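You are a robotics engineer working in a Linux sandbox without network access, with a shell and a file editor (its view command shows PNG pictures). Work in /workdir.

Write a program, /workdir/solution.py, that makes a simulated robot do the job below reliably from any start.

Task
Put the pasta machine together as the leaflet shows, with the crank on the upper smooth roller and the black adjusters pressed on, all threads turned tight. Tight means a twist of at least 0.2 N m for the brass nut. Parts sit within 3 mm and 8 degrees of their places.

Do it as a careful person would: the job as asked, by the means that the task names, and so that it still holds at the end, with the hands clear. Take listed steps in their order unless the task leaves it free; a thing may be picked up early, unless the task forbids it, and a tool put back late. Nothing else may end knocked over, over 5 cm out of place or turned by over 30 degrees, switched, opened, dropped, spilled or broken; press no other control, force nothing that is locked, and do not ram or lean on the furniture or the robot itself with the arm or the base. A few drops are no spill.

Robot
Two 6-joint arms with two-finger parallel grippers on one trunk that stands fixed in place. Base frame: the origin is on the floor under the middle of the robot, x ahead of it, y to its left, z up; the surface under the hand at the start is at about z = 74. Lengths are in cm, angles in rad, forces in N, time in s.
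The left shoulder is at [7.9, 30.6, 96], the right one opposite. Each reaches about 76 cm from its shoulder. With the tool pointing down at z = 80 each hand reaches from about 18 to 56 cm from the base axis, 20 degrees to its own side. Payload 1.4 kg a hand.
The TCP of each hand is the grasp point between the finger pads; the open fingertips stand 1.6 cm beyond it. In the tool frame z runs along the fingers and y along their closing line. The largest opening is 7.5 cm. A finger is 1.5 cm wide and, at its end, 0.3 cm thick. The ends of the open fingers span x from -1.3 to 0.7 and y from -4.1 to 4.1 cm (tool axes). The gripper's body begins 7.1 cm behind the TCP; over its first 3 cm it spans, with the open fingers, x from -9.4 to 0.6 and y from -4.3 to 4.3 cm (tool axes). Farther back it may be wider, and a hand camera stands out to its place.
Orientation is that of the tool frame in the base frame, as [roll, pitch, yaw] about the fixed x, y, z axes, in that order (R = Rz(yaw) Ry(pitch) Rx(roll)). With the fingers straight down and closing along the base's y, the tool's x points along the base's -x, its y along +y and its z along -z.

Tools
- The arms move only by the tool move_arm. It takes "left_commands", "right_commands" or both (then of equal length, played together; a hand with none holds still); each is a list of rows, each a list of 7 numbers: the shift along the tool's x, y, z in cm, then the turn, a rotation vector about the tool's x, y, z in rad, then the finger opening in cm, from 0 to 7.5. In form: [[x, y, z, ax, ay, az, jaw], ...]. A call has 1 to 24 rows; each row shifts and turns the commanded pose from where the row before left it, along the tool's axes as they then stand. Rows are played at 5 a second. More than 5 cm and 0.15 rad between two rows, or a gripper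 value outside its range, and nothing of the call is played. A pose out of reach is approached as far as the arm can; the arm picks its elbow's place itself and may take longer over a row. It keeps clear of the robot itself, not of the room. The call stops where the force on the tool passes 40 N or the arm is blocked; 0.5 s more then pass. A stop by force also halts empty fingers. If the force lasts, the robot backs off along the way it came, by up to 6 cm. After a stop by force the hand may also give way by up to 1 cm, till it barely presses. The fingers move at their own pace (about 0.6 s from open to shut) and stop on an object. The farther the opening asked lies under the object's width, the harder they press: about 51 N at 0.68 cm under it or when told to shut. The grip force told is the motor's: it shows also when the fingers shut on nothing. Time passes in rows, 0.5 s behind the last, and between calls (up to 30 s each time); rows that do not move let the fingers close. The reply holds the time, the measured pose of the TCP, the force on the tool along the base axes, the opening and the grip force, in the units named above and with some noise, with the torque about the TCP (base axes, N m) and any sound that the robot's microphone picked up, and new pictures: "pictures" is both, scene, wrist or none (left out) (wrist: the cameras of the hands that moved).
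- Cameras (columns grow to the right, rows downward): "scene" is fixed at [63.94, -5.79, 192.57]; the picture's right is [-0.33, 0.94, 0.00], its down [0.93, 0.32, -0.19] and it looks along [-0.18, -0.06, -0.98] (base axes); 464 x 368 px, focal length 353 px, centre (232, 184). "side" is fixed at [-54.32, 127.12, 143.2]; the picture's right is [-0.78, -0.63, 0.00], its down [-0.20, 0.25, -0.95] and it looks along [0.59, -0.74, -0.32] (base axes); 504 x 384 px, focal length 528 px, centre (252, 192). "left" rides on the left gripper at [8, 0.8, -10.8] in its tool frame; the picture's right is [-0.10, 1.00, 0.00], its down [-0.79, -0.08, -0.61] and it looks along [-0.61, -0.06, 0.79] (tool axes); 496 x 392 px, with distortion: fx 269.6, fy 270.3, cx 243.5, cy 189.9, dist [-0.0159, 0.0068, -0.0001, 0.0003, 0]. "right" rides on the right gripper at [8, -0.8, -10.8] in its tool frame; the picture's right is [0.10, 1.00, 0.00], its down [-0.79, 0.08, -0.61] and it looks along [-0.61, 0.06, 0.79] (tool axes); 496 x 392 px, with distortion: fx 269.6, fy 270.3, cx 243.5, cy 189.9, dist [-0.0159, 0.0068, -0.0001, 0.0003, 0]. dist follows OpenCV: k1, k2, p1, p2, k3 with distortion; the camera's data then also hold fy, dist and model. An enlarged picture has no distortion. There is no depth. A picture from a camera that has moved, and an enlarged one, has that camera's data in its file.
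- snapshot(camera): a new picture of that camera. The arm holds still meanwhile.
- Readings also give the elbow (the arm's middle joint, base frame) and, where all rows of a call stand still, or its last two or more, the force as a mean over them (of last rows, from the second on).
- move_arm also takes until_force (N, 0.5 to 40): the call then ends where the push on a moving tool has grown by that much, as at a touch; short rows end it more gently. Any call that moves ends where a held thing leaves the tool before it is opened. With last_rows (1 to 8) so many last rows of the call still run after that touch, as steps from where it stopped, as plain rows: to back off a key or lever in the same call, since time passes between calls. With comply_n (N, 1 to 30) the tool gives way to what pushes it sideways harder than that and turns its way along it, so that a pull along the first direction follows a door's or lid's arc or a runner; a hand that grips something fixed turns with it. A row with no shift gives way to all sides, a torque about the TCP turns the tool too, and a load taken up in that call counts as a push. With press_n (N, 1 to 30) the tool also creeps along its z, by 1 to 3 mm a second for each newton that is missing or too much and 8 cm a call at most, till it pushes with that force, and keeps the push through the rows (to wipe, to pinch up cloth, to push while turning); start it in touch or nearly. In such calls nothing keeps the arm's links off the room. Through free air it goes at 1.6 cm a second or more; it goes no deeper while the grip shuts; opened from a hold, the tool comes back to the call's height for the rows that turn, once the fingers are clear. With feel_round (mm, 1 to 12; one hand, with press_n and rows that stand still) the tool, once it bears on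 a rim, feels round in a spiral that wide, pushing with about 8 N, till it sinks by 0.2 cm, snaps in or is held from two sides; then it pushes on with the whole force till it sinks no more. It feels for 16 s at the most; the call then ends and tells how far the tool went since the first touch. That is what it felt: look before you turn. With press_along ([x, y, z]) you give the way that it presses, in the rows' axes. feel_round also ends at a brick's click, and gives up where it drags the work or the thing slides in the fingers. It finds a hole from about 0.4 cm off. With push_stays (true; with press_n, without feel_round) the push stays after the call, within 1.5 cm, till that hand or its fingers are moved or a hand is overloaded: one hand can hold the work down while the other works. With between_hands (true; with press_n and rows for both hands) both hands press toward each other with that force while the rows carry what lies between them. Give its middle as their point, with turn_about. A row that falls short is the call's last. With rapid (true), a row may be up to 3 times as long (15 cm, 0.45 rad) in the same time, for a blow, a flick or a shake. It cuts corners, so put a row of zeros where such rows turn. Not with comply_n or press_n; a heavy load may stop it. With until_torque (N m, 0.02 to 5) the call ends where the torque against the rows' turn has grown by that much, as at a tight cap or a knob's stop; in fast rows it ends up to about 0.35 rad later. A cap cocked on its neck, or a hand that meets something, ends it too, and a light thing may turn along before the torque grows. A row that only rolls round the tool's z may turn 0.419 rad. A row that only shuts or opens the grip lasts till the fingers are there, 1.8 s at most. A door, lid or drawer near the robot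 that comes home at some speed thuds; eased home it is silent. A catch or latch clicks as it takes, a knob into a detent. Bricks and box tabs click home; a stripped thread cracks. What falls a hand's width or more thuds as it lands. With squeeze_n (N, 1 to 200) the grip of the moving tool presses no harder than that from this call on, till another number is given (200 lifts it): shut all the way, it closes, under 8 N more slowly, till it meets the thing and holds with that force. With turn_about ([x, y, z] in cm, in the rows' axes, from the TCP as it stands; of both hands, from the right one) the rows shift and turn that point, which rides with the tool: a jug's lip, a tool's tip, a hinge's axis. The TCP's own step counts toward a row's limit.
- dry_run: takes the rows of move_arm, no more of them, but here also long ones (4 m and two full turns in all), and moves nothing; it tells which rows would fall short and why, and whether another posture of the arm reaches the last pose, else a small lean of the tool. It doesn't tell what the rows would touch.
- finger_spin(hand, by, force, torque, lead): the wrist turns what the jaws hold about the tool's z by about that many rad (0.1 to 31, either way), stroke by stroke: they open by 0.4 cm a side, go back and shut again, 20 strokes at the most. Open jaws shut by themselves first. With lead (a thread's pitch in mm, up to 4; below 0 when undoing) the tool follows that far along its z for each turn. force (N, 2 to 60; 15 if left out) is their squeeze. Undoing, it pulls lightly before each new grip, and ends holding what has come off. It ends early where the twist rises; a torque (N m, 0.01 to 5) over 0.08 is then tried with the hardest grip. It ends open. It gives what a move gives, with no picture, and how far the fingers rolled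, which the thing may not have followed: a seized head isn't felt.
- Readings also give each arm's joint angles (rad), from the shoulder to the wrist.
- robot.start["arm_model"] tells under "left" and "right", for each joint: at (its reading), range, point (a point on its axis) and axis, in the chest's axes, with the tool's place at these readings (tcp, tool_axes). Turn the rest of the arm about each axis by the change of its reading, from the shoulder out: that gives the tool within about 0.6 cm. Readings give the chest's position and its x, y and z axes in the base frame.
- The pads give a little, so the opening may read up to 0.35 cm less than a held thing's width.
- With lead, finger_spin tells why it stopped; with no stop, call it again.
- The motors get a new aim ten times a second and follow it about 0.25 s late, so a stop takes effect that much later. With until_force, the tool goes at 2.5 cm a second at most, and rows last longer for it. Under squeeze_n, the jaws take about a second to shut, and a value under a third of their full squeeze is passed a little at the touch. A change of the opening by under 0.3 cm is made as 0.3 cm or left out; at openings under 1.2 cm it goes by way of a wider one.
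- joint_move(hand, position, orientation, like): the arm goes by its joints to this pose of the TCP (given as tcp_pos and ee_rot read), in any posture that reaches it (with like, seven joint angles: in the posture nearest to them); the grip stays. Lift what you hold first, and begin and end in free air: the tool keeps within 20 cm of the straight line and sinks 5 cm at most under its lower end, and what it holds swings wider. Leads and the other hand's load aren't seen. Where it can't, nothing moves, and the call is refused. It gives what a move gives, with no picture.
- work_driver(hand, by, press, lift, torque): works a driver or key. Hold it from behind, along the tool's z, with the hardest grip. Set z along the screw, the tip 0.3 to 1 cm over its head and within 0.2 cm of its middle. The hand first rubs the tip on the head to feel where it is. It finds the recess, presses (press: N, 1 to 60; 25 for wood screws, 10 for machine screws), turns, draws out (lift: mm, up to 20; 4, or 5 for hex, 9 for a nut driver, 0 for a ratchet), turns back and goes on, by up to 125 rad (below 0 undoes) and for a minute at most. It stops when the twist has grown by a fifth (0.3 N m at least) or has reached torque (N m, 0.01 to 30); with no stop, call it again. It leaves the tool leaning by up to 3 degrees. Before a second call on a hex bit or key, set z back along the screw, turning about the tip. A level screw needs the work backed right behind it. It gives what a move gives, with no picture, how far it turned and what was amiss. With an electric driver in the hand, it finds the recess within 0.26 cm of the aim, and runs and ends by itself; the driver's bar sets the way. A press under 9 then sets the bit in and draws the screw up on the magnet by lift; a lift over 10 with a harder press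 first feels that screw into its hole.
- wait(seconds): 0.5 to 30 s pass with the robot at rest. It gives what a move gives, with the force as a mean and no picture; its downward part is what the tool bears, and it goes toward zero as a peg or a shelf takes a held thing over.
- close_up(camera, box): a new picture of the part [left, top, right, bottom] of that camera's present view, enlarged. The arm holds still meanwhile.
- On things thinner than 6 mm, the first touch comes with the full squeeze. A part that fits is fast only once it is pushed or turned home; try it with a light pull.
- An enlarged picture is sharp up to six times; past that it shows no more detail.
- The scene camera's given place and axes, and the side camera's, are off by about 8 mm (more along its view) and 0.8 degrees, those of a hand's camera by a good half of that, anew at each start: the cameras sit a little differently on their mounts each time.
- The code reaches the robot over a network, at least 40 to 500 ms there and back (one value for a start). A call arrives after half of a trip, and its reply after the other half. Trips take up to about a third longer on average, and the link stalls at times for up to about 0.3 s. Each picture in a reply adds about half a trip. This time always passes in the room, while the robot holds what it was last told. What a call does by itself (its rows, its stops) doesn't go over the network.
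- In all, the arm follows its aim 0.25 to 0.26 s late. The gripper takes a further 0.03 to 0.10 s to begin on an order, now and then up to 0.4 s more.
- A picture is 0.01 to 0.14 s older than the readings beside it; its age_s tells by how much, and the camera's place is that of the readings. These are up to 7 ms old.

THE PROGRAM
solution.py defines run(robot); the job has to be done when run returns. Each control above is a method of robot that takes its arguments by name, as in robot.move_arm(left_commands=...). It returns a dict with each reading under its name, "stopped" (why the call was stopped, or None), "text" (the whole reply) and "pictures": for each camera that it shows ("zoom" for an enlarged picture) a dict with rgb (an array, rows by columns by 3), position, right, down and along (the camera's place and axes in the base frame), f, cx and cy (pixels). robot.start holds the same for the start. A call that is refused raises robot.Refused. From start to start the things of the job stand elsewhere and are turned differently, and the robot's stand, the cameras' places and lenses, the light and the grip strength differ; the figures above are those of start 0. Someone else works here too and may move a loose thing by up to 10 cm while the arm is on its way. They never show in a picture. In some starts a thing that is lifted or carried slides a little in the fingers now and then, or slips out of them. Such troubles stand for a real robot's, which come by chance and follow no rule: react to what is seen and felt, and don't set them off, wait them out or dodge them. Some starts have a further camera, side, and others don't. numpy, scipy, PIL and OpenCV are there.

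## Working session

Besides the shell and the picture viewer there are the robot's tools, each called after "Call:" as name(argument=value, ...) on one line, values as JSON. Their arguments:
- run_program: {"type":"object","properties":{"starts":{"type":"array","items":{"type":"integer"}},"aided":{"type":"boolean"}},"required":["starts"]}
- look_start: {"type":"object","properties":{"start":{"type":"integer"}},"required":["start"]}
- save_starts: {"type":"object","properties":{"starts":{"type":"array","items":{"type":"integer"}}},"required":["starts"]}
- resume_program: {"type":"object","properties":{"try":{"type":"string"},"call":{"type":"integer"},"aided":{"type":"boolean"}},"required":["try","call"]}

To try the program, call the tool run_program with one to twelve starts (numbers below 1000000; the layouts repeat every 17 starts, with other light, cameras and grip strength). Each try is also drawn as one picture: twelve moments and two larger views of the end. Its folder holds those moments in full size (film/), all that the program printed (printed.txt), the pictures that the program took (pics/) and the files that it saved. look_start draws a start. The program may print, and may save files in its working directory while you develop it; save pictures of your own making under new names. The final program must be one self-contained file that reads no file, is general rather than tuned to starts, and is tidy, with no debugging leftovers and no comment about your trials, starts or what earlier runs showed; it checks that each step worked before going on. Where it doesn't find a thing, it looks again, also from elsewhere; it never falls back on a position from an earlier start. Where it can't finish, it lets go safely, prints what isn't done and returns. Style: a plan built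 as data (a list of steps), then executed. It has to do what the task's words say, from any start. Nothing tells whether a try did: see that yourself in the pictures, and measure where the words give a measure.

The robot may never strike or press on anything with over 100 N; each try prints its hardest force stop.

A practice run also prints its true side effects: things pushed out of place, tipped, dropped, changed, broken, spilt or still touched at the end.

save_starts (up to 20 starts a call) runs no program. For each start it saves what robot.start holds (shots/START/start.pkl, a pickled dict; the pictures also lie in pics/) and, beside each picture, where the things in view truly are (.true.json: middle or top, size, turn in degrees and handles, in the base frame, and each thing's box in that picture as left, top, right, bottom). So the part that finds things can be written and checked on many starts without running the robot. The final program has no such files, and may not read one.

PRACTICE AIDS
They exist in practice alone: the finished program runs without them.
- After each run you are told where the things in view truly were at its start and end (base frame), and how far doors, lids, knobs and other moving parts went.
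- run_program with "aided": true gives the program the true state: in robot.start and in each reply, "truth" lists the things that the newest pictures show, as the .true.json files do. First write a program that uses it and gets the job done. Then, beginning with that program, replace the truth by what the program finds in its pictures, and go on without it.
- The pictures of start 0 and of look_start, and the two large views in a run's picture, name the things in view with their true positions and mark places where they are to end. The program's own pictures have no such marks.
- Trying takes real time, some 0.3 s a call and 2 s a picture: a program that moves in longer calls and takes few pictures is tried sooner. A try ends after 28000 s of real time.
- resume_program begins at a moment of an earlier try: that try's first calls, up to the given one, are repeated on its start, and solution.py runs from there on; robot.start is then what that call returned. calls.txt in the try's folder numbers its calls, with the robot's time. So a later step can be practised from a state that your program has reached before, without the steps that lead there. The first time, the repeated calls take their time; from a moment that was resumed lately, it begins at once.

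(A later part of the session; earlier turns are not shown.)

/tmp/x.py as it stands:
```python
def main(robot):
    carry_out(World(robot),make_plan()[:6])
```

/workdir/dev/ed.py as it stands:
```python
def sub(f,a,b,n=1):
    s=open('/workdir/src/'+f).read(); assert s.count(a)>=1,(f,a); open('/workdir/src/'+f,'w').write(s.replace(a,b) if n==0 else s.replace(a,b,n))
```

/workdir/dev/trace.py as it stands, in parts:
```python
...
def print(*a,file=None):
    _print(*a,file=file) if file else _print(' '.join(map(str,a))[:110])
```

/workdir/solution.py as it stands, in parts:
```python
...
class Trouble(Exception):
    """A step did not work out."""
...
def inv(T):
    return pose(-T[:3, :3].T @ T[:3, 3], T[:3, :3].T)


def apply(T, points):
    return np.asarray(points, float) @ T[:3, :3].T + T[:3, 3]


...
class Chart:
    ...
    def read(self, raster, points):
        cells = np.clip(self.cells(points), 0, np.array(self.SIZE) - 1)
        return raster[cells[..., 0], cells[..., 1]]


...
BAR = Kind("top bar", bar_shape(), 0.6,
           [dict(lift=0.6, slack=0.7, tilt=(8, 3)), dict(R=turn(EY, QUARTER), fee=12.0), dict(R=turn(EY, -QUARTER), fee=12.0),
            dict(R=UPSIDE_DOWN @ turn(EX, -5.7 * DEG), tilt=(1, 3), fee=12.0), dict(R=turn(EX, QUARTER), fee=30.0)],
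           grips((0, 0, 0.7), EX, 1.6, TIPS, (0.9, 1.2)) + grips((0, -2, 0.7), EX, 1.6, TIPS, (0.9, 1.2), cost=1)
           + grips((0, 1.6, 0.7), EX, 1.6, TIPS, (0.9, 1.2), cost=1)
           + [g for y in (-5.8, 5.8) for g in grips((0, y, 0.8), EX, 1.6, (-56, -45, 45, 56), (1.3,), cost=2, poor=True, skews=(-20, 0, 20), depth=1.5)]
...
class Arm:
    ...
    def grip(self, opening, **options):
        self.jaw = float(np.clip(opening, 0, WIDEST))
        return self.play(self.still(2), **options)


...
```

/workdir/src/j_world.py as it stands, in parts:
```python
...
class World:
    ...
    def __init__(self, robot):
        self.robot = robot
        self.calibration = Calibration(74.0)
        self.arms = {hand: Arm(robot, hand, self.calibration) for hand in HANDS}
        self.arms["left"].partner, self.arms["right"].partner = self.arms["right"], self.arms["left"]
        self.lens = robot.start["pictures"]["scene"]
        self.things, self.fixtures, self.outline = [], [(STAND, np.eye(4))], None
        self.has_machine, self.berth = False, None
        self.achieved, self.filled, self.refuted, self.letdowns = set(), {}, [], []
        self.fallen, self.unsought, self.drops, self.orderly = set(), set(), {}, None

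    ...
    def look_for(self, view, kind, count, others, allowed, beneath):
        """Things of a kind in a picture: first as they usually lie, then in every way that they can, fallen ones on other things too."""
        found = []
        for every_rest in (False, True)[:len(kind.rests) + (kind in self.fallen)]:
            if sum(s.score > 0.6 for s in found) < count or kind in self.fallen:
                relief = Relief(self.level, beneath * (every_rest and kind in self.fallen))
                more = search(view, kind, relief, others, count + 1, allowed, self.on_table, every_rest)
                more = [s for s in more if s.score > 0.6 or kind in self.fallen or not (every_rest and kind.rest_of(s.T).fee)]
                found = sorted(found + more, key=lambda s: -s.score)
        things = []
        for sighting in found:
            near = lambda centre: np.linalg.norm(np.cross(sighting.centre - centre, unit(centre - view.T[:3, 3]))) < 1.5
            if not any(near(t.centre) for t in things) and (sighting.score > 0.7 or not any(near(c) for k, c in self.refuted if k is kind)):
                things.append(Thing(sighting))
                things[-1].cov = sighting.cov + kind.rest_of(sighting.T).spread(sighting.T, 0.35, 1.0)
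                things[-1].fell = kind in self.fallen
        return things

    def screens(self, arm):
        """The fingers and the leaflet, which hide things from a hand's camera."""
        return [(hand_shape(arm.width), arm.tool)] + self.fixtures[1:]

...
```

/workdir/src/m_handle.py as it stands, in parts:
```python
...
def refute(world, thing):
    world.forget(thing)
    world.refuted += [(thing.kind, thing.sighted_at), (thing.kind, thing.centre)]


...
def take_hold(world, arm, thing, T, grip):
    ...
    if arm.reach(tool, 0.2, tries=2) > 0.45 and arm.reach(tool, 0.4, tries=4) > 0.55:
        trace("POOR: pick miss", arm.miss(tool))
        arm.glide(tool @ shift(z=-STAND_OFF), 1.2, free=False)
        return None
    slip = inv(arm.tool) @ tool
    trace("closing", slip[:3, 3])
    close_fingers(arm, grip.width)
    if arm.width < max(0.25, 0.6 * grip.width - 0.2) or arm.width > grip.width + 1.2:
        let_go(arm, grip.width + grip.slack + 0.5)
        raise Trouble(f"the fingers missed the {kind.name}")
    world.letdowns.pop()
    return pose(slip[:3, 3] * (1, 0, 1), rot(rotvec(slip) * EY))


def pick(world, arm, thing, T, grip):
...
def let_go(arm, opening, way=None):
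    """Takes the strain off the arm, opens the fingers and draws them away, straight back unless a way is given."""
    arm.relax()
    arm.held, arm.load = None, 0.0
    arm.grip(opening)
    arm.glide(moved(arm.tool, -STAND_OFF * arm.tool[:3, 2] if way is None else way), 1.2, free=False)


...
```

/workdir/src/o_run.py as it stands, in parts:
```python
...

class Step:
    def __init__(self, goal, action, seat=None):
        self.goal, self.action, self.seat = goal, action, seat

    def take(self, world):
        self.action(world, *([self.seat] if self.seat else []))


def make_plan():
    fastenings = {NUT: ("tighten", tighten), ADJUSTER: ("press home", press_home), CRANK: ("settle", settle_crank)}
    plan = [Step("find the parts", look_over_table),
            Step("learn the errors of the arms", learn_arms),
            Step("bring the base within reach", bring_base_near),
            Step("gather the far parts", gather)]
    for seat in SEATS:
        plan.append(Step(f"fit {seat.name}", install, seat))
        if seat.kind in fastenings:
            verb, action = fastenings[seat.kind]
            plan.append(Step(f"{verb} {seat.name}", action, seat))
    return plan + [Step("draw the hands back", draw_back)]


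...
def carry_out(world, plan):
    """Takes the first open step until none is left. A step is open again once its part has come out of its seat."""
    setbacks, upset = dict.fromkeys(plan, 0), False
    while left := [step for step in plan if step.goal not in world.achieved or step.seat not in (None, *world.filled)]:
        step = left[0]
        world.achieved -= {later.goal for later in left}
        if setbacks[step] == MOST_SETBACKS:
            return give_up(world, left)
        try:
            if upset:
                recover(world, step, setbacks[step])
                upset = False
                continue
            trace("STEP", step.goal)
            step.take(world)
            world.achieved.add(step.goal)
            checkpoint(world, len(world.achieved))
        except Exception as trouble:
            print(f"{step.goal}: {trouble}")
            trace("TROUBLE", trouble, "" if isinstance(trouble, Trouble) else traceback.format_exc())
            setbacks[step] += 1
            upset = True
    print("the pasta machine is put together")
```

```bash
cd /workdir; python3 dev/mont.py /tmp/m.png 3 0.6 runs/074_start148/ov/0269_top_bar.jpg runs/074_start148/ov/0275_top_bar.jpg runs/074_start148/ov/0277_top_bar.jpg runs/074_start148/ov/0326_top_bar.jpg runs/074_start148/ov/0328_top_bar.jpg runs/074_start148/ov/0323_machine.jpg; cat src/f_find.py; sed -n 1,60p src/d_parts.py
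```

```text
# ---------------------------------------------------------------- finding things by paint and edges

def stitch(whole, tiles):
    """One large picture from enlarged tiles, each brought to the brightness of the whole."""
    zoom = tiles[0]["f"] / whole["f"]
    size = tuple(int(n * zoom) for n in whole["rgb"].shape[1::-1])
    cx, cy = whole["cx"] * zoom, whole["cy"] * zoom
    grow = np.array([[zoom, 0, (zoom - 1) / 2], [0, zoom, (zoom - 1) / 2]])
    coarse = cv2.warpAffine(whole["rgb"], grow, size, flags=cv2.INTER_CUBIC)
    out = coarse.copy()
    for tile in tiles:
        place = np.array([[1, 0, cx - tile["cx"]], [0, 1, cy - tile["cy"]]])
        under = cv2.warpAffine(coarse, place, tile["rgb"].shape[1::-1], flags=cv2.WARP_INVERSE_MAP)
        gain = np.median((under[::4, ::4] + 1.0) / (tile["rgb"][::4, ::4] + 1.0), axis=(0, 1))
        cv2.warpAffine(np.clip(tile["rgb"] * gain, 0, 255).astype(np.uint8), place, size, out, cv2.INTER_LINEAR, cv2.BORDER_TRANSPARENT)
    return dict(tiles[0], rgb=out, cx=cx, cy=cy)


def add_paints(view, level, white=0.5):
    """Gives the view one map for each paint, judged against the colour that the table has near each pixel."""
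    shrink = max(2.0, view.size[0] / 200)
    small = np.log(cv2.resize(view.rgb, None, fx=1 / shrink, fy=1 / shrink, interpolation=cv2.INTER_AREA).astype(np.float32) + 4)
    hue = small[..., ::2] - small[..., 1:2]
    green = hue[(hue.max(2) < -0.03) & (hue.sum(2) < -0.18) & (small[..., 1] > 3.2)]
    typical = np.median(green, 0) if len(green) > 50 else np.array([-0.2, -0.16])
    weight = cv2.erode((np.linalg.norm(hue - typical, axis=2) < 0.11).astype(np.float32), np.ones((3, 3)))
    sigma = min(40.0, 4.5 * view.scale(view.on_level(view.size / 2, level)) / shrink)
    for _ in range(2):
        overall = (small * weight[..., None]).sum((0, 1)) / max(weight.sum(), 1)
        field = cv2.GaussianBlur((small - overall) * weight[..., None], (0, 0), sigma)
        field = overall + field / (cv2.GaussianBlur(weight, (0, 0), sigma)[..., None] + 1e-3)
        rest = small - field
        weight = ((np.linalg.norm(rest[..., ::2] - rest[..., 1:2], axis=2) < 0.1) & (np.abs(rest[..., 1]) < 0.3)).astype(np.float32)
    field = cv2.resize(field.astype(np.float32), tuple(view.size))
    r, g, b = (np.log(cv2.GaussianBlur(view.rgb[..., k].astype(np.float32), (0, 0), 1.0) + 4) - field[..., k] for k in range(3))
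    white = np.minimum(white, 0.55 * (math.log(244) - field.mean(2)))
    light, red, blue = (r + g + b) / 3, r - g, b - g
    rise = lambda x, low, high: np.clip((x - low) / (high - low), 0, 1)
    near = lambda x, y, radius: rise(np.hypot(red - x, blue - y), 1.5 * radius, 0.7 * radius)
    neutral, glare = near(0.2, 0.16, 0.13), rise(view.rgb.min(2).astype(np.float32), 235, 250)
    view.paints = np.zeros((7, *light.shape), np.uint8)
    view.paints[TABLE] = 255 * near(0, 0, 0.1)
    view.paints[STEEL] = 255 * np.maximum(neutral * rise(light, -0.25, 0.15), glare)
    view.paints[WHITE] = 255 * np.maximum(neutral * rise(light, white - 0.15, white + 0.15), glare)
    view.paints[BLACK] = 255 * near(0.2, 0.18, 0.16) * rise(light, 0.05, -0.3)
    brass = rise(red, 0.1, 0.2) * rise(red, 0.7, 0.55) * rise(blue, -0.05, -0.2)
    dazzling = rise(view.rgb[..., 1].astype(np.float32), 215, 235) * rise(cv2.blur(brass, (2 * round(sigma * shrink / 4) + 1,) * 2), 0.03, 0.07)
    view.paints[BRASS] = 255 * np.maximum(brass, dazzling)
    view.paints[RED] = 255 * rise(red, 0.55, 0.72)
    view.paints[WOOD] = 255 * near(0.42, 0.04, 0.14)
    return view


def likeness(view):
    return cv2.resize(view.tones, (464, 368), interpolation=cv2.INTER_AREA)


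def changes(view, earlier):
    """The pixels at which a fixed camera's view differs from an earlier likeness."""
    difference = likeness(view) - earlier
    marked = np.linalg.norm(difference - np.median(difference, (0, 1)), axis=2) > 0.13
    return cv2.resize(cv2.dilate(marked.astype(np.uint8), np.ones((5, 5))), tuple(view.size)) > 0


def paint_match(view, shape, T, shifts=((0, 0),), blockers=None):
    """Share of the shape's spots that show their paint, for each pixel shift."""
    points, paints = apply(T, shape.spots) + shape.rise * EZ, shape.paints
    weights = 1 / np.sqrt(np.bincount(paints)[paints])
    whole = weights.sum()
    if blockers is not None:
        shown = ~blockers.hidden(view.T[:3, 3], points) & view.inside(view.project(points), 0)
        points, paints, weights = points[shown], paints[shown], weights[shown]
    x, y = np.moveaxis(np.clip(np.round(view.project(points)[:, None] + shifts), 0, view.size - 1).astype(int), 2, 0)
    return weights @ view.paints[paints[:, None], y, x] / 255 / max(weights.sum(), 0.5 * whole)


class Sighting:
    """A pose at which a picture seems to show a thing of some kind; lead is what speaks for this end over the other."""

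    def __init__(self, kind, T, cov, score, paint=1.0, lead=0.0):
        self.kind, self.T, self.cov, self.score, self.paint, self.lead = kind, T, cov, score, paint, lead
        self.centre = apply(T, kind.shape.centre)


def reversed_pose(T, centre):
    return nudge(T, np.array([0, 0, 0, 0, 0, math.pi]), centre)


def locate(view, shape, T, cov, centre, others, widely=True):
    """The best fit of one shape among others that may hide it, given a prior round T."""
    hiding, bodies = [Body(s, P, matched=False) for s, P in others], []
    for start in [T] + (scatter(view, shape, T, cov, centre, others) if widely else []):
        body = Body(shape, Unknown(T, cov, centre))
        body.where.T = start
        fit([(view, None)], [body] + hiding, (9, 6, 4, 3, 2) if start is T else (5, 4, 3, 2))
        bodies.append(body)
    return max(bodies, key=lambda body: body.support - 0.003 * body.where.strain)


def gear_evidence(view, T, others):
    """How far a picture speaks for a roller's black gear being at the end where this pose has it."""
    blockers, evidence = Solids(others + [(SPINDLE, T)]), 0.0
    for sign in (1, -1):
        points = apply(T, GEAR * sign)
        shown = ~blockers.hidden(view.T[:3, 3], points) & view.inside(view.project(points), 0)
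        evidence += sign * np.mean(shown * (view.marks(view.paints[BLACK], points) / 255 - 0.4))
    return evidence


def judge(view, kind, T, cov, others, widely=False):
    """Fits one thing into a view, starting at T, and rates how well edges and paint agree.

    From close by, clear edges make up for paint, and in a low view paint tells nothing: the sides mirror the table."""
    shape = kind.shape
    middle = apply(T, shape.centre)
    part = view.crop(middle, 1.4 * shape.radius + 1.5 + 1.5 * widely, max(14.0 + 12 * widely, 90 / shape.radius))
    near = [(s, P) for s, P in others if np.linalg.norm(apply(P, s.centre) - middle) < s.radius + shape.radius + 12]
    body = locate(part, shape, T, cov, middle, near, widely)
    paint = paint_match(part, shape, body.T, blockers=Solids(near))[0]
    if widely:
        paint = float(np.clip(5 * (body.support - 0.65) + 5 * view.grazes(middle), paint, 1))
    shown = body.seen / max(1, len(part.visible(shape, body.T, Solids([(shape, body.T)]))))
    score = body.support * min(1.0, 0.2 + 0.35 * widely + paint) * min(1.0, 0.5 + shown) - 0.002 * body.where.strain
    lead = gear_evidence(part, body.T, near) if kind in (RIBBED, SMOOTH) else 0.0
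    return Sighting(kind, body.T, body.where.cov, score + 0.3 * lead * paint, paint, lead)


def pin_evidence(view, T, others):
    """For each of the four flips in which a top bar fills the same space, how far a picture speaks for its pin being there."""
    evidence = []
    for P in T @ FLIPS:
        middle = apply(P, PIN.centre)
        part, pin = view.crop(middle, 1.6, 45.0), Body(PIN, Unknown(P, spread(0.05, 0.3), middle))
        whole = len(part.visible(PIN, P, Solids([(PIN, P)]), border=-1000))
        fit([(part, None)], [pin] + [Body(s, Q, matched=False) for s, Q in [(BAR.shape, P)] + others], (4, 3, 2))
        evidence.append((pin.support - 0.27) * min(1.0, pin.seen / max(whole, 1)))
    return np.array(evidence)


def sweep(view, kind, rests, middle, level, reach):
    """The likeliest poses round a point over all headings and ways of resting, best first."""
    shape = kind.shape
    part = view.crop(middle, shape.radius * 1.2 + reach, max(3.0, min(12.0, 40 / shape.radius)))
    scale, found = part.scale(middle), []
    blur = 3 if shape.radius * scale > 30 else 2
    for number, rest in rests:
        count = max(1, round(rest.turns * min(10.0, shape.radius * scale / (1.4 * blur))))
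        for yaw in np.arange(count) * rest.turns / count:
            T = turn(EZ, yaw) @ rest.T
            centre = apply(T, shape.centre) + (0, 0, level)
            T = moved(T, part.on_level(part.project(middle), centre[2]) - centre + (0, 0, level))
            edges = shape.contour(apply(inv(T), part.T[:3, 3]))
            edges = edges[np.linspace(0, len(edges) - 1, 90).astype(int)]
            shifts, score = part.slide(*part.normals(apply(T, edges[:, :3]), edges[:, 3:] @ T[:3, :3].T), int(reach * scale) + blur, blur)
            score = score * (0.2 + paint_match(part, shape, T, shifts))
            k = score.argmax()
            step = part.on_level(part.project(middle) + shifts[k], centre[2]) - part.on_level(part.project(middle), centre[2])
            found.append((score[k], number, yaw, moved(T, step)))
    found.sort(key=lambda item: -item[0])
    kept = []
    for item in found:
        if all(item[1] != other[1] or abs(wrap(item[2] - other[2])) > 0.4 for other in kept) and item[0] > 0.75 * found[0][0]:
            kept.append(item)
    return [(score, number, T) for score, number, _, T in kept]


def taken_up(view, placed):
    """The pixels that known things fill; where the base has changed its looks, something may lie on it."""
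    return view.mask((s, T) for s, T in placed if s is not BASE.shape) | view.mask((s, T) for s, T in placed if s is BASE.shape) & ~view.changed


def judge_resting(view, kind, T, relief, others, sideways, yaw=10.0, more=0.0, widely=False):
    """Fits a thing that rests in about this way on whatever is under it, or that leans on something."""
    rest = kind.rest_of(T)
    cov = rest.spread(T, sideways, yaw) + spread((0, 0, 0.3), (5, 5, 0)) * relief.bears(kind.shape, T) + more
    sighting = judge(view, kind, T if rest in kind.leans else relief.settle(kind.shape, T, view.T[:3, 3]), cov, others, widely)
    if rest in kind.leans and not relief.props(kind.shape, sighting.T):
        sighting.score /= 2
    return sighting


def aloft(view, sighting, relief, others):
    """A sighting of a long part, or one of it lying across tall things if that fits as well."""
    shape, ray = sighting.kind.shape, sighting.centre - view.T[:3, 3]
    for height, top in ((9.5, 10.2), (12.0, 12.5)):
        upper, T = Relief(relief.level, relief.placed, top), moved(sighting.T, ray / ray[2] * (relief.level + height + 1 - sighting.centre[2]))
        if shape.radius > 3 and np.mean(upper.under(shape, T)[1] > relief.level + height - 1.5) > 0.08:
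            rival = judge_resting(view, sighting.kind, T, upper, others, 1.5)
            if rival.score > sighting.score - 0.03:
                return rival
    return sighting


def erase(view, placed):
    """Takes the paints of known things out of a view, so that nothing else is made of them."""
    for shape, T in placed:
        covered = cv2.dilate(taken_up(view, [(shape, T)]).astype(np.uint8), np.ones((3, 3))) > 0
        for paint in {*shape.paints, *([WHITE] if STEEL in shape.paints else [])}:
            view.paints[paint][covered] = 0


def search(view, kind, relief, others, wanted, allowed, on_table, every_rest=False):
    """Up to `wanted` sightings of a kind among the pixels that `allowed` marks."""
    shape, level, view = kind.shape, relief.level, copy.copy(view)
    view.paints = view.paints.copy()
    shrink = max(1.0, view.scale(view.on_level(view.size / 2, level)) / 5)
    small = lambda image: cv2.resize(image, None, fx=1 / shrink, fy=1 / shrink, interpolation=cv2.INTER_AREA)
    grown = lambda mask: cv2.dilate(small(mask.astype(np.uint8) * 255), np.ones((3, 3))) > 0
    paint = small(view.paints[shape.paints[0]]) / 255 * small(allowed.astype(np.uint8))
    solid = [(s, T) for s, T in others if WOOD not in s.paints[:1]]
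    paint[grown(taken_up(view, solid))] = 0
    rests = list(enumerate(kind.rests + kind.leans * bool(relief.placed) if every_rest else kind.rests[:1]))
    found = []
    for _ in range(2 * wanted + 14):
        density = cv2.GaussianBlur(paint, (0, 0), 4 * kind.girth)
        y, x = np.unravel_index(density.argmax(), density.shape)
        if density[y, x] < 0.22 or sum(s.score > 0.7 for s in found) >= wanted:
            break
        middle = view.on_level((np.array([x, y]) + 0.5) * shrink, level + apply(kind.rests[0].T, shape.centre)[2])
        around = others + [(shape, s.T) for s in found if s.score > 0.6]
        guesses = [g for g in sweep(view, kind, rests, middle, level, max(1.2, 0.85 * shape.radius))[:2 + len(rests)] if g[0] > 0.3]
        tries = [judge_resting(view, kind, T, relief, around, 1.5) for _, _, T in guesses]
        for sighting, (rough, _, _) in zip(tries, guesses):
            sighting.score = max(sighting.score, min(0.55, 0.7 * rough) * (sighting.paint > 0.4))
        best = max(tries, key=lambda s: s.score, default=None)
        if best is not None and kind.rest_of(best.T).turns > 4:
            best = max(best, judge_resting(view, kind, reversed_pose(best.T, best.centre), relief, around, 1.0), key=lambda s: s.score)
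        if best is not None and relief.placed and kind.rest_of(best.T) not in kind.leans:
            best = aloft(view, best, relief, around)
        cv2.circle(paint, (int(x), int(y)), round(5 * max(1.5, 0.4 * shape.radius)), 0, -1)
        if best is not None and best.score > 0.4 and on_table(best.centre) and view.marks(allowed, apply(best.T, shape.spots)).mean() > 0.3:
            found.append(best)
            if best.score > 0.6:
                paint[grown(view.mask([(shape, best.T)]))] = 0
            if best.score > 0.68:
                erase(view, [(shape, best.T)])
    kept = []
    for sighting in sorted(found, key=lambda s: -s.score):
        taken = Solids(solid + [(shape, s.T) for s in kept])
        if np.mean(taken.distance(apply(sighting.T, shape.spots)) < 0) < 0.3:
            kept.append(sighting)
    return kept[:wanted]
# ---------------------------------------------------------------- the parts of the kit

def base_shape(plate=1.2, ease=0.08, rod=8.3, rod_r=0.39, rod_top=13.2, gauge=1.03, ridge=1.82, half=0.24, length=6.0,
               outer=-13.2, end_y=6.16, end_a=-13.46, end_b=-9.76, label_x=4.5, label_a=-7.14, label_b=-5.34):
    """Origin on the table midway between the rods; x toward the crank, y toward the smooth rollers."""
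    s = Shape(0.3).box((-14 + ease, 10.4 - ease), (-7.5 + ease, 7.5 - ease), (ease, plate - ease), sides=False, soft=True)
    s.prism(2, [(-label_x, label_a), (label_x, label_a), (label_x, label_b), (-label_x, label_b)], plate, plate, (False, True), False)
    rails = [((outer - half, outer + half), (-length, length))]
    for side in (-1, 1):
        s.rod(2, (side * rod, 0), plate, rod_top, rod_r, (False, False)).hole(2, (side * rod, 0), rod_top, rod_r - 0.08)
        rails.append(((end_a, end_b), (side * end_y - half, side * end_y + half)))
        rails += [((side * rod + off - half, side * rod + off + half), (-length, length)) for off in (-gauge, gauge)]
    for x, y in rails:
        s.box(x, y, (plate, ridge), caps=(False, True), sides=False)
    return s.tint(STEEL, (-11.5, -6, -2, 2, 6), (-4, 0, 6.5), plate).finish()


def frame_shape(thick=0.7, wide=6.6, tall=9.6, slot=3.5, gapw=0.65, floor=3.7, pin=5.7, pin_r=0.3, pin_top=10.2, bore=0.44):
    """Origin at the middle of the lower edge; x across the plate."""
    outline = [(-wide, 0), (wide, 0), (wide, tall)]
    for y in (slot, -slot):
        outline += [(y + gapw, tall), (y + gapw, floor), (y - gapw, floor), (y - gapw, tall)]
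    s = Shape(0.2).prism(0, outline + [(-wide, tall)], -thick, thick).hole(2, (0, 0), tall, bore)
    s.block((-thick, thick), (-wide, wide), (0, floor)).block((-thick, thick), (gapw - slot, slot - gapw), (0, tall))
    for side in (-1, 1):
        s.block((-thick, thick), (side * (slot + gapw), side * wide), (0, tall))
        s.rod(2, (0, side * pin), tall, pin_top, pin_r, (False, True))
    return s.tint(RED, 0, (-5, -1.8, 1.8, 5), (3, 6, 9)).finish()


def roller_shape(ribbed, body=7.5, radius=1.25, bevel=0.2, axle=0.58, tip=11.2, gear_a=-10.08, gear_b=-9.25, gear_r=1.3):
    """Origin at the middle of the drum; x toward the plain end."""
    s = Shape(0.2).rod(0, (0, 0), -body, body, radius, bevel=bevel)
    s.rod(0, (0, 0), body, tip, axle, (False, True)).rod(0, (0, 0), gear_b, -body, axle, (False, False))
    s.rod(0, (0, 0), gear_a, gear_b, gear_r, (False, False), False).hole(0, (0, 0), gear_a, axle - 0.04, -1)
    for level, sign in ((gear_a + 0.08, -1), (gear_b, 1)):
        s.circle(0, (0, 0), level, gear_r - 0.1, (0, sign), (1, 0.5 * sign), soft=True)
    s.tint(BRASS if ribbed else STEEL, (-6, -3.6, -1.2, 1.2, 3.6, 6), (-0.4, 0.4)).tint(STEEL, (-8.3, 8.5, 10))
    return s.tint(BLACK, -9.7, (-0.7, 0, 0.7), (-0.5, 0.5)).finish()


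def block_shape(long=1.2, inner=0.72, waist=0.6, wide=0.95, tall=2.0, under=1.0, foot=0.7, bevel=0.15):
    """Origin under the middle; x across the frame that it straddles."""
    half = [(long, -wide), (long, wide), (inner, wide), (inner, waist)]
    half += [(-x, y) for x, y in half[:1:-1]]
    outline = half + [(-x, -y) for x, y in half]
    s = Shape(0.08, rise=0.7).prism(2, outline, under, tall, (False, True), False).block((-long, long), (-waist, waist), (under, tall))
    s.stake((-foot, foot), (-waist, waist), (0, under), bevel)
    for x in ((-long, -inner), (inner, long)):
        s.stake(x, (-wide, wide), (under - bevel, tall), bevel)
    return s.tint(WHITE, (-0.8, 0, 0.8), (-0.3, 0.3), tall - s.rise).finish()


def with_pin(s):
    """Adds the top bar's pin for the adjuster."""
    return s.rod(2, (0, 3.5), 1.18, 2.17, 0.33, (False, True))


def bar_shape(wide=0.785, long=6.58, low=0.02, thick=1.18, bore=0.43, eye=5.7, eye_r=0.35):
    """Origin under the middle hole; the adjuster's pin stands toward +y."""
```

View /tmp/m.png

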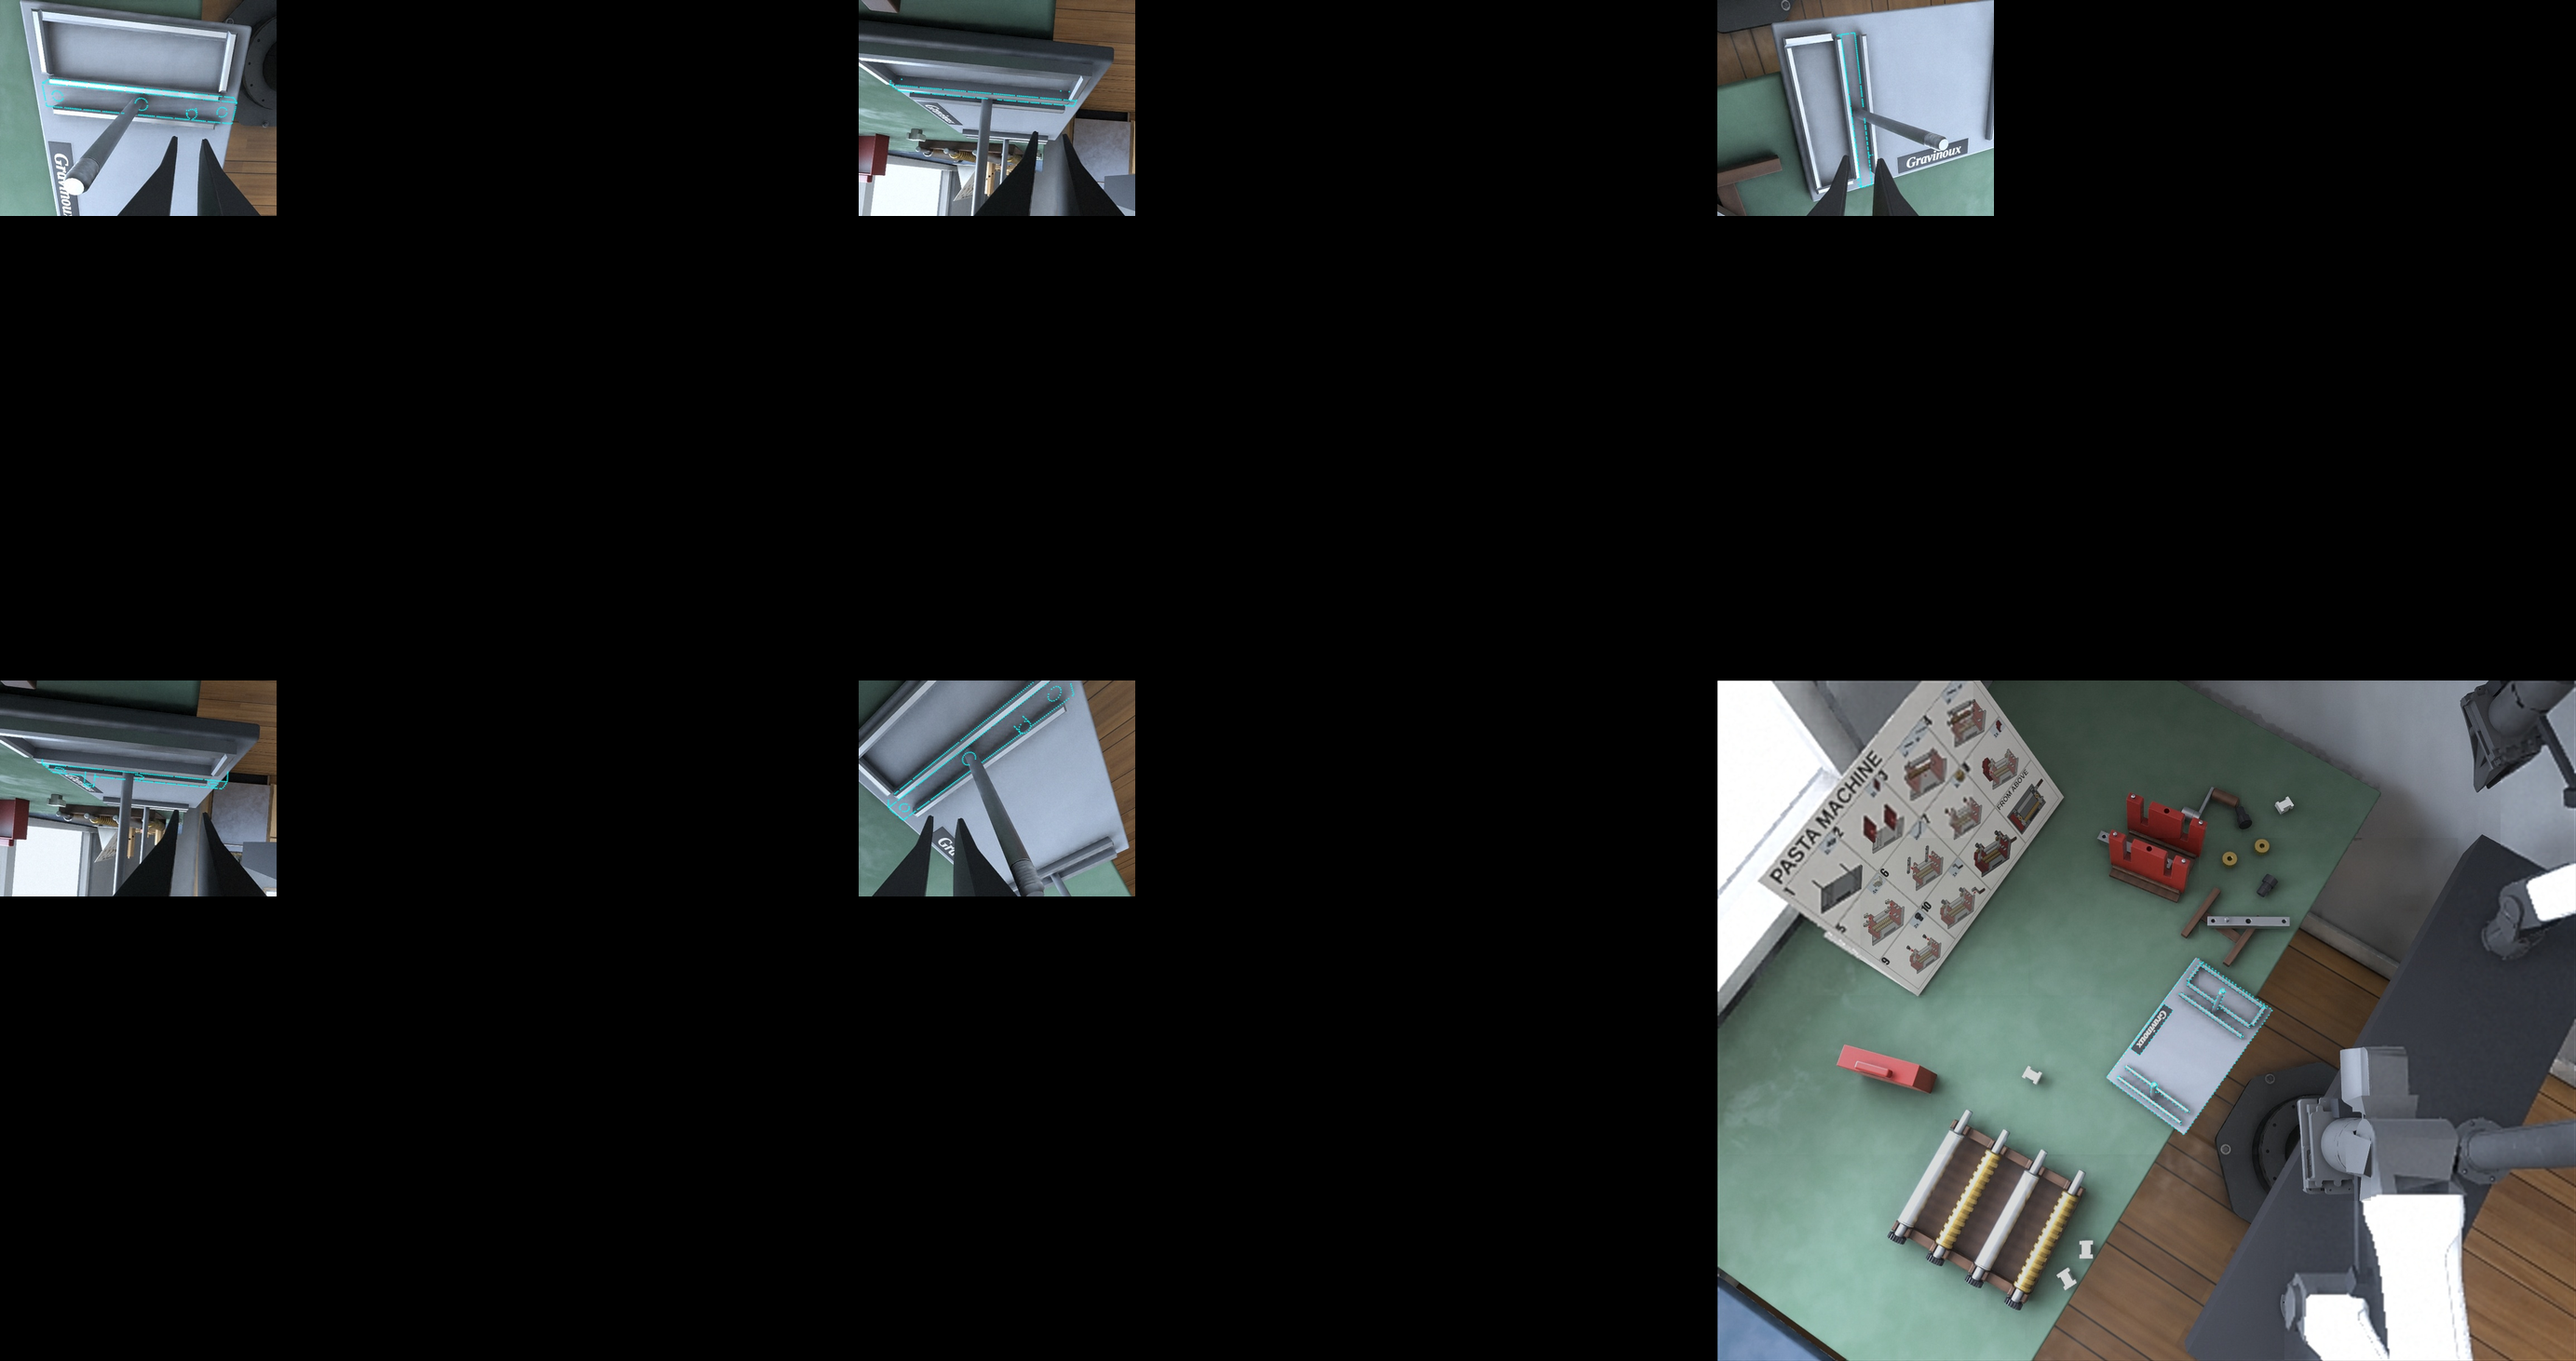

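```bash
cd /workdir/dev && python3 - <<'E'
from ed import sub
sub('j_world.py','''            if not any(near(t.centre) for t in things) and (sighting.score > 0.7 or not any(near(c) for k, c in self.refuted if k is kind)):
''','''            doubts = sum(near(c) for k, c in self.refuted if k is kind)
            is_credible = not doubts or sighting.score > 0.65 + 0.025 * max(doubts, 2)
            if is_credible and not self.is_rail(sighting) and not any(near(t.centre) for t in things):
''')
sub('j_world.py','''    def screens(self, arm):''','''    def is_rail(self, sighting):
        """Whether what looks like a top bar is a pair of the rails on the base."""
        T = inv(self.machine) @ sighting.T
        x, y, z = apply(T, sighting.kind.shape.centre)
        return sighting.kind is BAR and abs(T[1, 1]) > 0.99 and (6.5 < x < 10.5 or -14 < x < -6.5) and abs(y) < 3 and z < 4

    def screens(self, arm):''')
sub('j_world.py','''self.achieved, self.filled, self.refuted, self.letdowns = set(), {}, [], []''','''self.achieved, self.filled, self.refuted, self.letdowns, self.misses = set(), {}, [], [], []''')
sub('m_handle.py','''        let_go(arm, grip.width + grip.slack + 0.5)
        raise Trouble(f"the fingers missed the {kind.name}")
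''','''        let_go(arm, grip.width + grip.slack + 0.5)
        if any(np.linalg.norm(thing.centre - centre) < 2 for centre in world.misses):
            refute(world, thing)
        world.misses.append(thing.centre)
        raise Trouble(f"the fingers missed the {kind.name}")
''')
sub('o_run.py','''class Step:
    def __init__(self, goal, action, seat=None):
        self.goal, self.action, self.seat = goal, action, seat
''','''class Step:
    """An action, on a seat if it has one. A step that is not needed only makes later ones easier."""

    def __init__(self, goal, action, seat=None, needed=True):
        self.goal, self.action, self.seat, self.needed = goal, action, seat, needed
''')
sub('o_run.py','''Step("gather the far parts", gather)]''','''Step("gather the far parts", gather, needed=False)]''')
sub('o_run.py','''            step.take(world)
''','''            if step.needed or setbacks[step] < 3:
                step.take(world)
''')
E
cd /workdir; python3 dev/build.py dev/trace.py /tmp/x.py; python3 - <<'E'
import re
s=open('/workdir/solution.py').read()
compile(s,'s','exec'); print('ok')
E
grep -n "refuted" src/*.py | cut -c1-200
```

```text
ok
src/j_world.py:31:        self.achieved, self.filled, self.refuted, self.letdowns, self.misses = set(), {}, [], [], []
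src/j_world.py:229:            doubts = sum(near(c) for k, c in self.refuted if k is kind)
src/m_handle.py:20:    world.refuted += [(thing.kind, thing.sighted_at), (thing.kind, thing.centre)]
src/m_seat.py:48:    if not is_found(0.6 if seat.kind in world.fallen or any(kind is seat.kind for kind, _ in world.refuted) else 0.0):
```

Call:
run_program(starts=[148], aided=true)

```text
start 148: the program ran to its end; ended at 738 s after 339 calls; force stops 0; side effects: none; picture: runs/075_start148/film.png
truly, at the start (base frame, cm): machine base middle [62.1, 6.4, 80.6], turned 72.0 degrees; smooth roller middle [46.5, 42.7, 76.6], turned -85.0 degrees; ribbed roller middle [53.0, 43.3, 76.6], turned -85.0 degrees; smooth roller middle [59.4, 43.8, 76.6], turned -85.0 degrees; ribbed roller middle [40.0, 42.2, 76.6], turned -85.0 degrees; slide block middle [34.4, 40.8, 75.0], turned 123.0 degrees; slide block middle [39.6, -0.9, 75.0], turned 174.0 degrees; side frame middle [58.4, -14.6, 79.9], turned -81.0 degrees; top bar middle [62.5, -16.9, 75.9], turned 98.0 degrees; slide block middle [34.6, 45.7, 75.0], turned 154.0 degrees; slide block middle [55.6, 23.7, 75.0], turned -176.0 degrees; side frame middle [59.5, -21.5, 79.9], turned -81.0 degrees; top bar middle [40.0, -15.9, 76.3], turned -61.0 degrees; gear guard middle [73.7, 34.7, 79.4], turned -73.0 degrees; crank handle middle [40.5, 8.1, 75.0], turned -122.0 degrees; brass nut middle [47.2, 21.7, 74.9], turned 149.0 degrees
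truly, at the end (base frame, cm): machine base middle [37.6, 6.5, 80.6], turned 81.0 degrees; smooth roller middle [46.5, 42.7, 76.6], turned -85.0 degrees; ribbed roller middle [53.0, 43.3, 76.6], turned -85.0 degrees; smooth roller middle [59.4, 43.8, 76.6], turned -85.0 degrees; ribbed roller middle [40.0, 42.2, 76.6], turned -85.0 degrees; slide block middle [34.4, 40.8, 75.0], turned 123.0 degrees; slide block middle [46.0, -37.7, 75.0], turned 121.0 degrees; side frame middle [36.6, 0.1, 80.3], turned -98.0 degrees; top bar middle [62.5, -16.9, 75.9], turned 98.0 degrees; slide block middle [34.6, 45.7, 75.0], turned 154.0 degrees; slide block middle [55.6, 23.7, 75.0], turned -176.0 degrees; side frame middle [39.2, 16.5, 80.3], turned -99.0 degrees; top bar middle [40.0, -15.9, 76.3], turned -61.0 degrees; gear guard middle [73.7, 34.7, 79.4], turned -73.0 degrees; crank handle middle [59.2, -35.4, 75.0], turned -146.0 degrees; brass nut middle [48.5, -24.1, 74.9], turned 139.0 degrees
bring the base within reach: the crank slipped out of the fingers
the pasta machine is put together
```

```bash
cd /workdir; grep -E "survey top bar|TROUBLE|STEP" runs/075_start148/log.txt | cut -c1-170; python3 dev/final.py; cp solution.py keep/final_076.py; rm -rf keep/src_076; cp -r src keep/src_076; python3 -c "
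import ast;ast.parse(open('/workdir/solution.py').read());print('parsed')"; head -20 solution.py; grep -nE "open\(|pickle|truth|start ?[0-9]|trial" solution.py | head
```

```text
c0 p0 t0 STEP find the parts
c17 p13 t9 survey top bar [([40.9, -16.1, 74.8], -60, np.float64(0.9))]
c32 p26 t30 survey top bar [([40.9, -16.1, 74.8], -60, np.float64(0.9))]
c47 p39 t51 survey top bar [([40.9, -16.1, 74.8], -60, np.float64(0.89))]
c47 p39 t51 STEP learn the errors of the arms
c77 p51 t151 STEP bring the base within reach
c88 p53 t179 TROUBLE the crank slipped out of the fingers 
c107 p66 t196 survey top bar [([39.3, -16.9, 76.1], -61, np.float64(0.89))]
c122 p79 t218 survey top bar [([39.3, -16.9, 76.1], -61, np.float64(0.88))]
c137 p92 t240 survey top bar [([39.3, -16.9, 76.1], -61, np.float64(0.89))]
c137 p92 t240 STEP bring the base within reach
c219 p116 t427 survey top bar [([39.3, -16.9, 76.1], -60, np.float64(0.87)), ([44.9, 10.0, 75.8], -10, np.float64(0.6))]
c234 p129 t456 survey top bar [([39.3, -16.9, 76.1], -60, np.float64(0.88)), ([42.9, -1.0, 75.7], -10, np.float64(0.57))]
c249 p142 t483 survey top bar [([39.3, -16.9, 76.1], -61, np.float64(0.87)), ([44.9, 10.0, 75.8], -10, np.float64(0.6))]
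c262 p146 t535 STEP gather the far parts
c262 p146 t535 STEP fit the side frame at the crank end
c315 p158 t686 STEP fit the side frame at the guard end
3624 lines; longest 157
parsed
"""Assembles the pasta machine with two arms, guided by the scene camera and the hand cameras."""
import copy
import itertools
import math

import cv2
import numpy as np
from scipy import ndimage
from scipy.optimize import linprog
from scipy.spatial.transform import Rotation


class Trouble(Exception):
    """A step did not work out."""


# ---------------------------------------------------------------- poses (4x4 matrices, cm)

HANDS = ("left", "right")
EX, EY, EZ = np.eye(3)
2438:    def is_open(self, solids):
2519:    if not start.is_open(solids):
2540:    is_open = lambda t, gone: Station(world, t, t.T).is_open(world.obstacles([t, *gone]))
2543:            if is_open(thing, group):
2544:                return next((t for t in group if is_open(t, ())), None)
2753:    if not station.is_open(solids):
```

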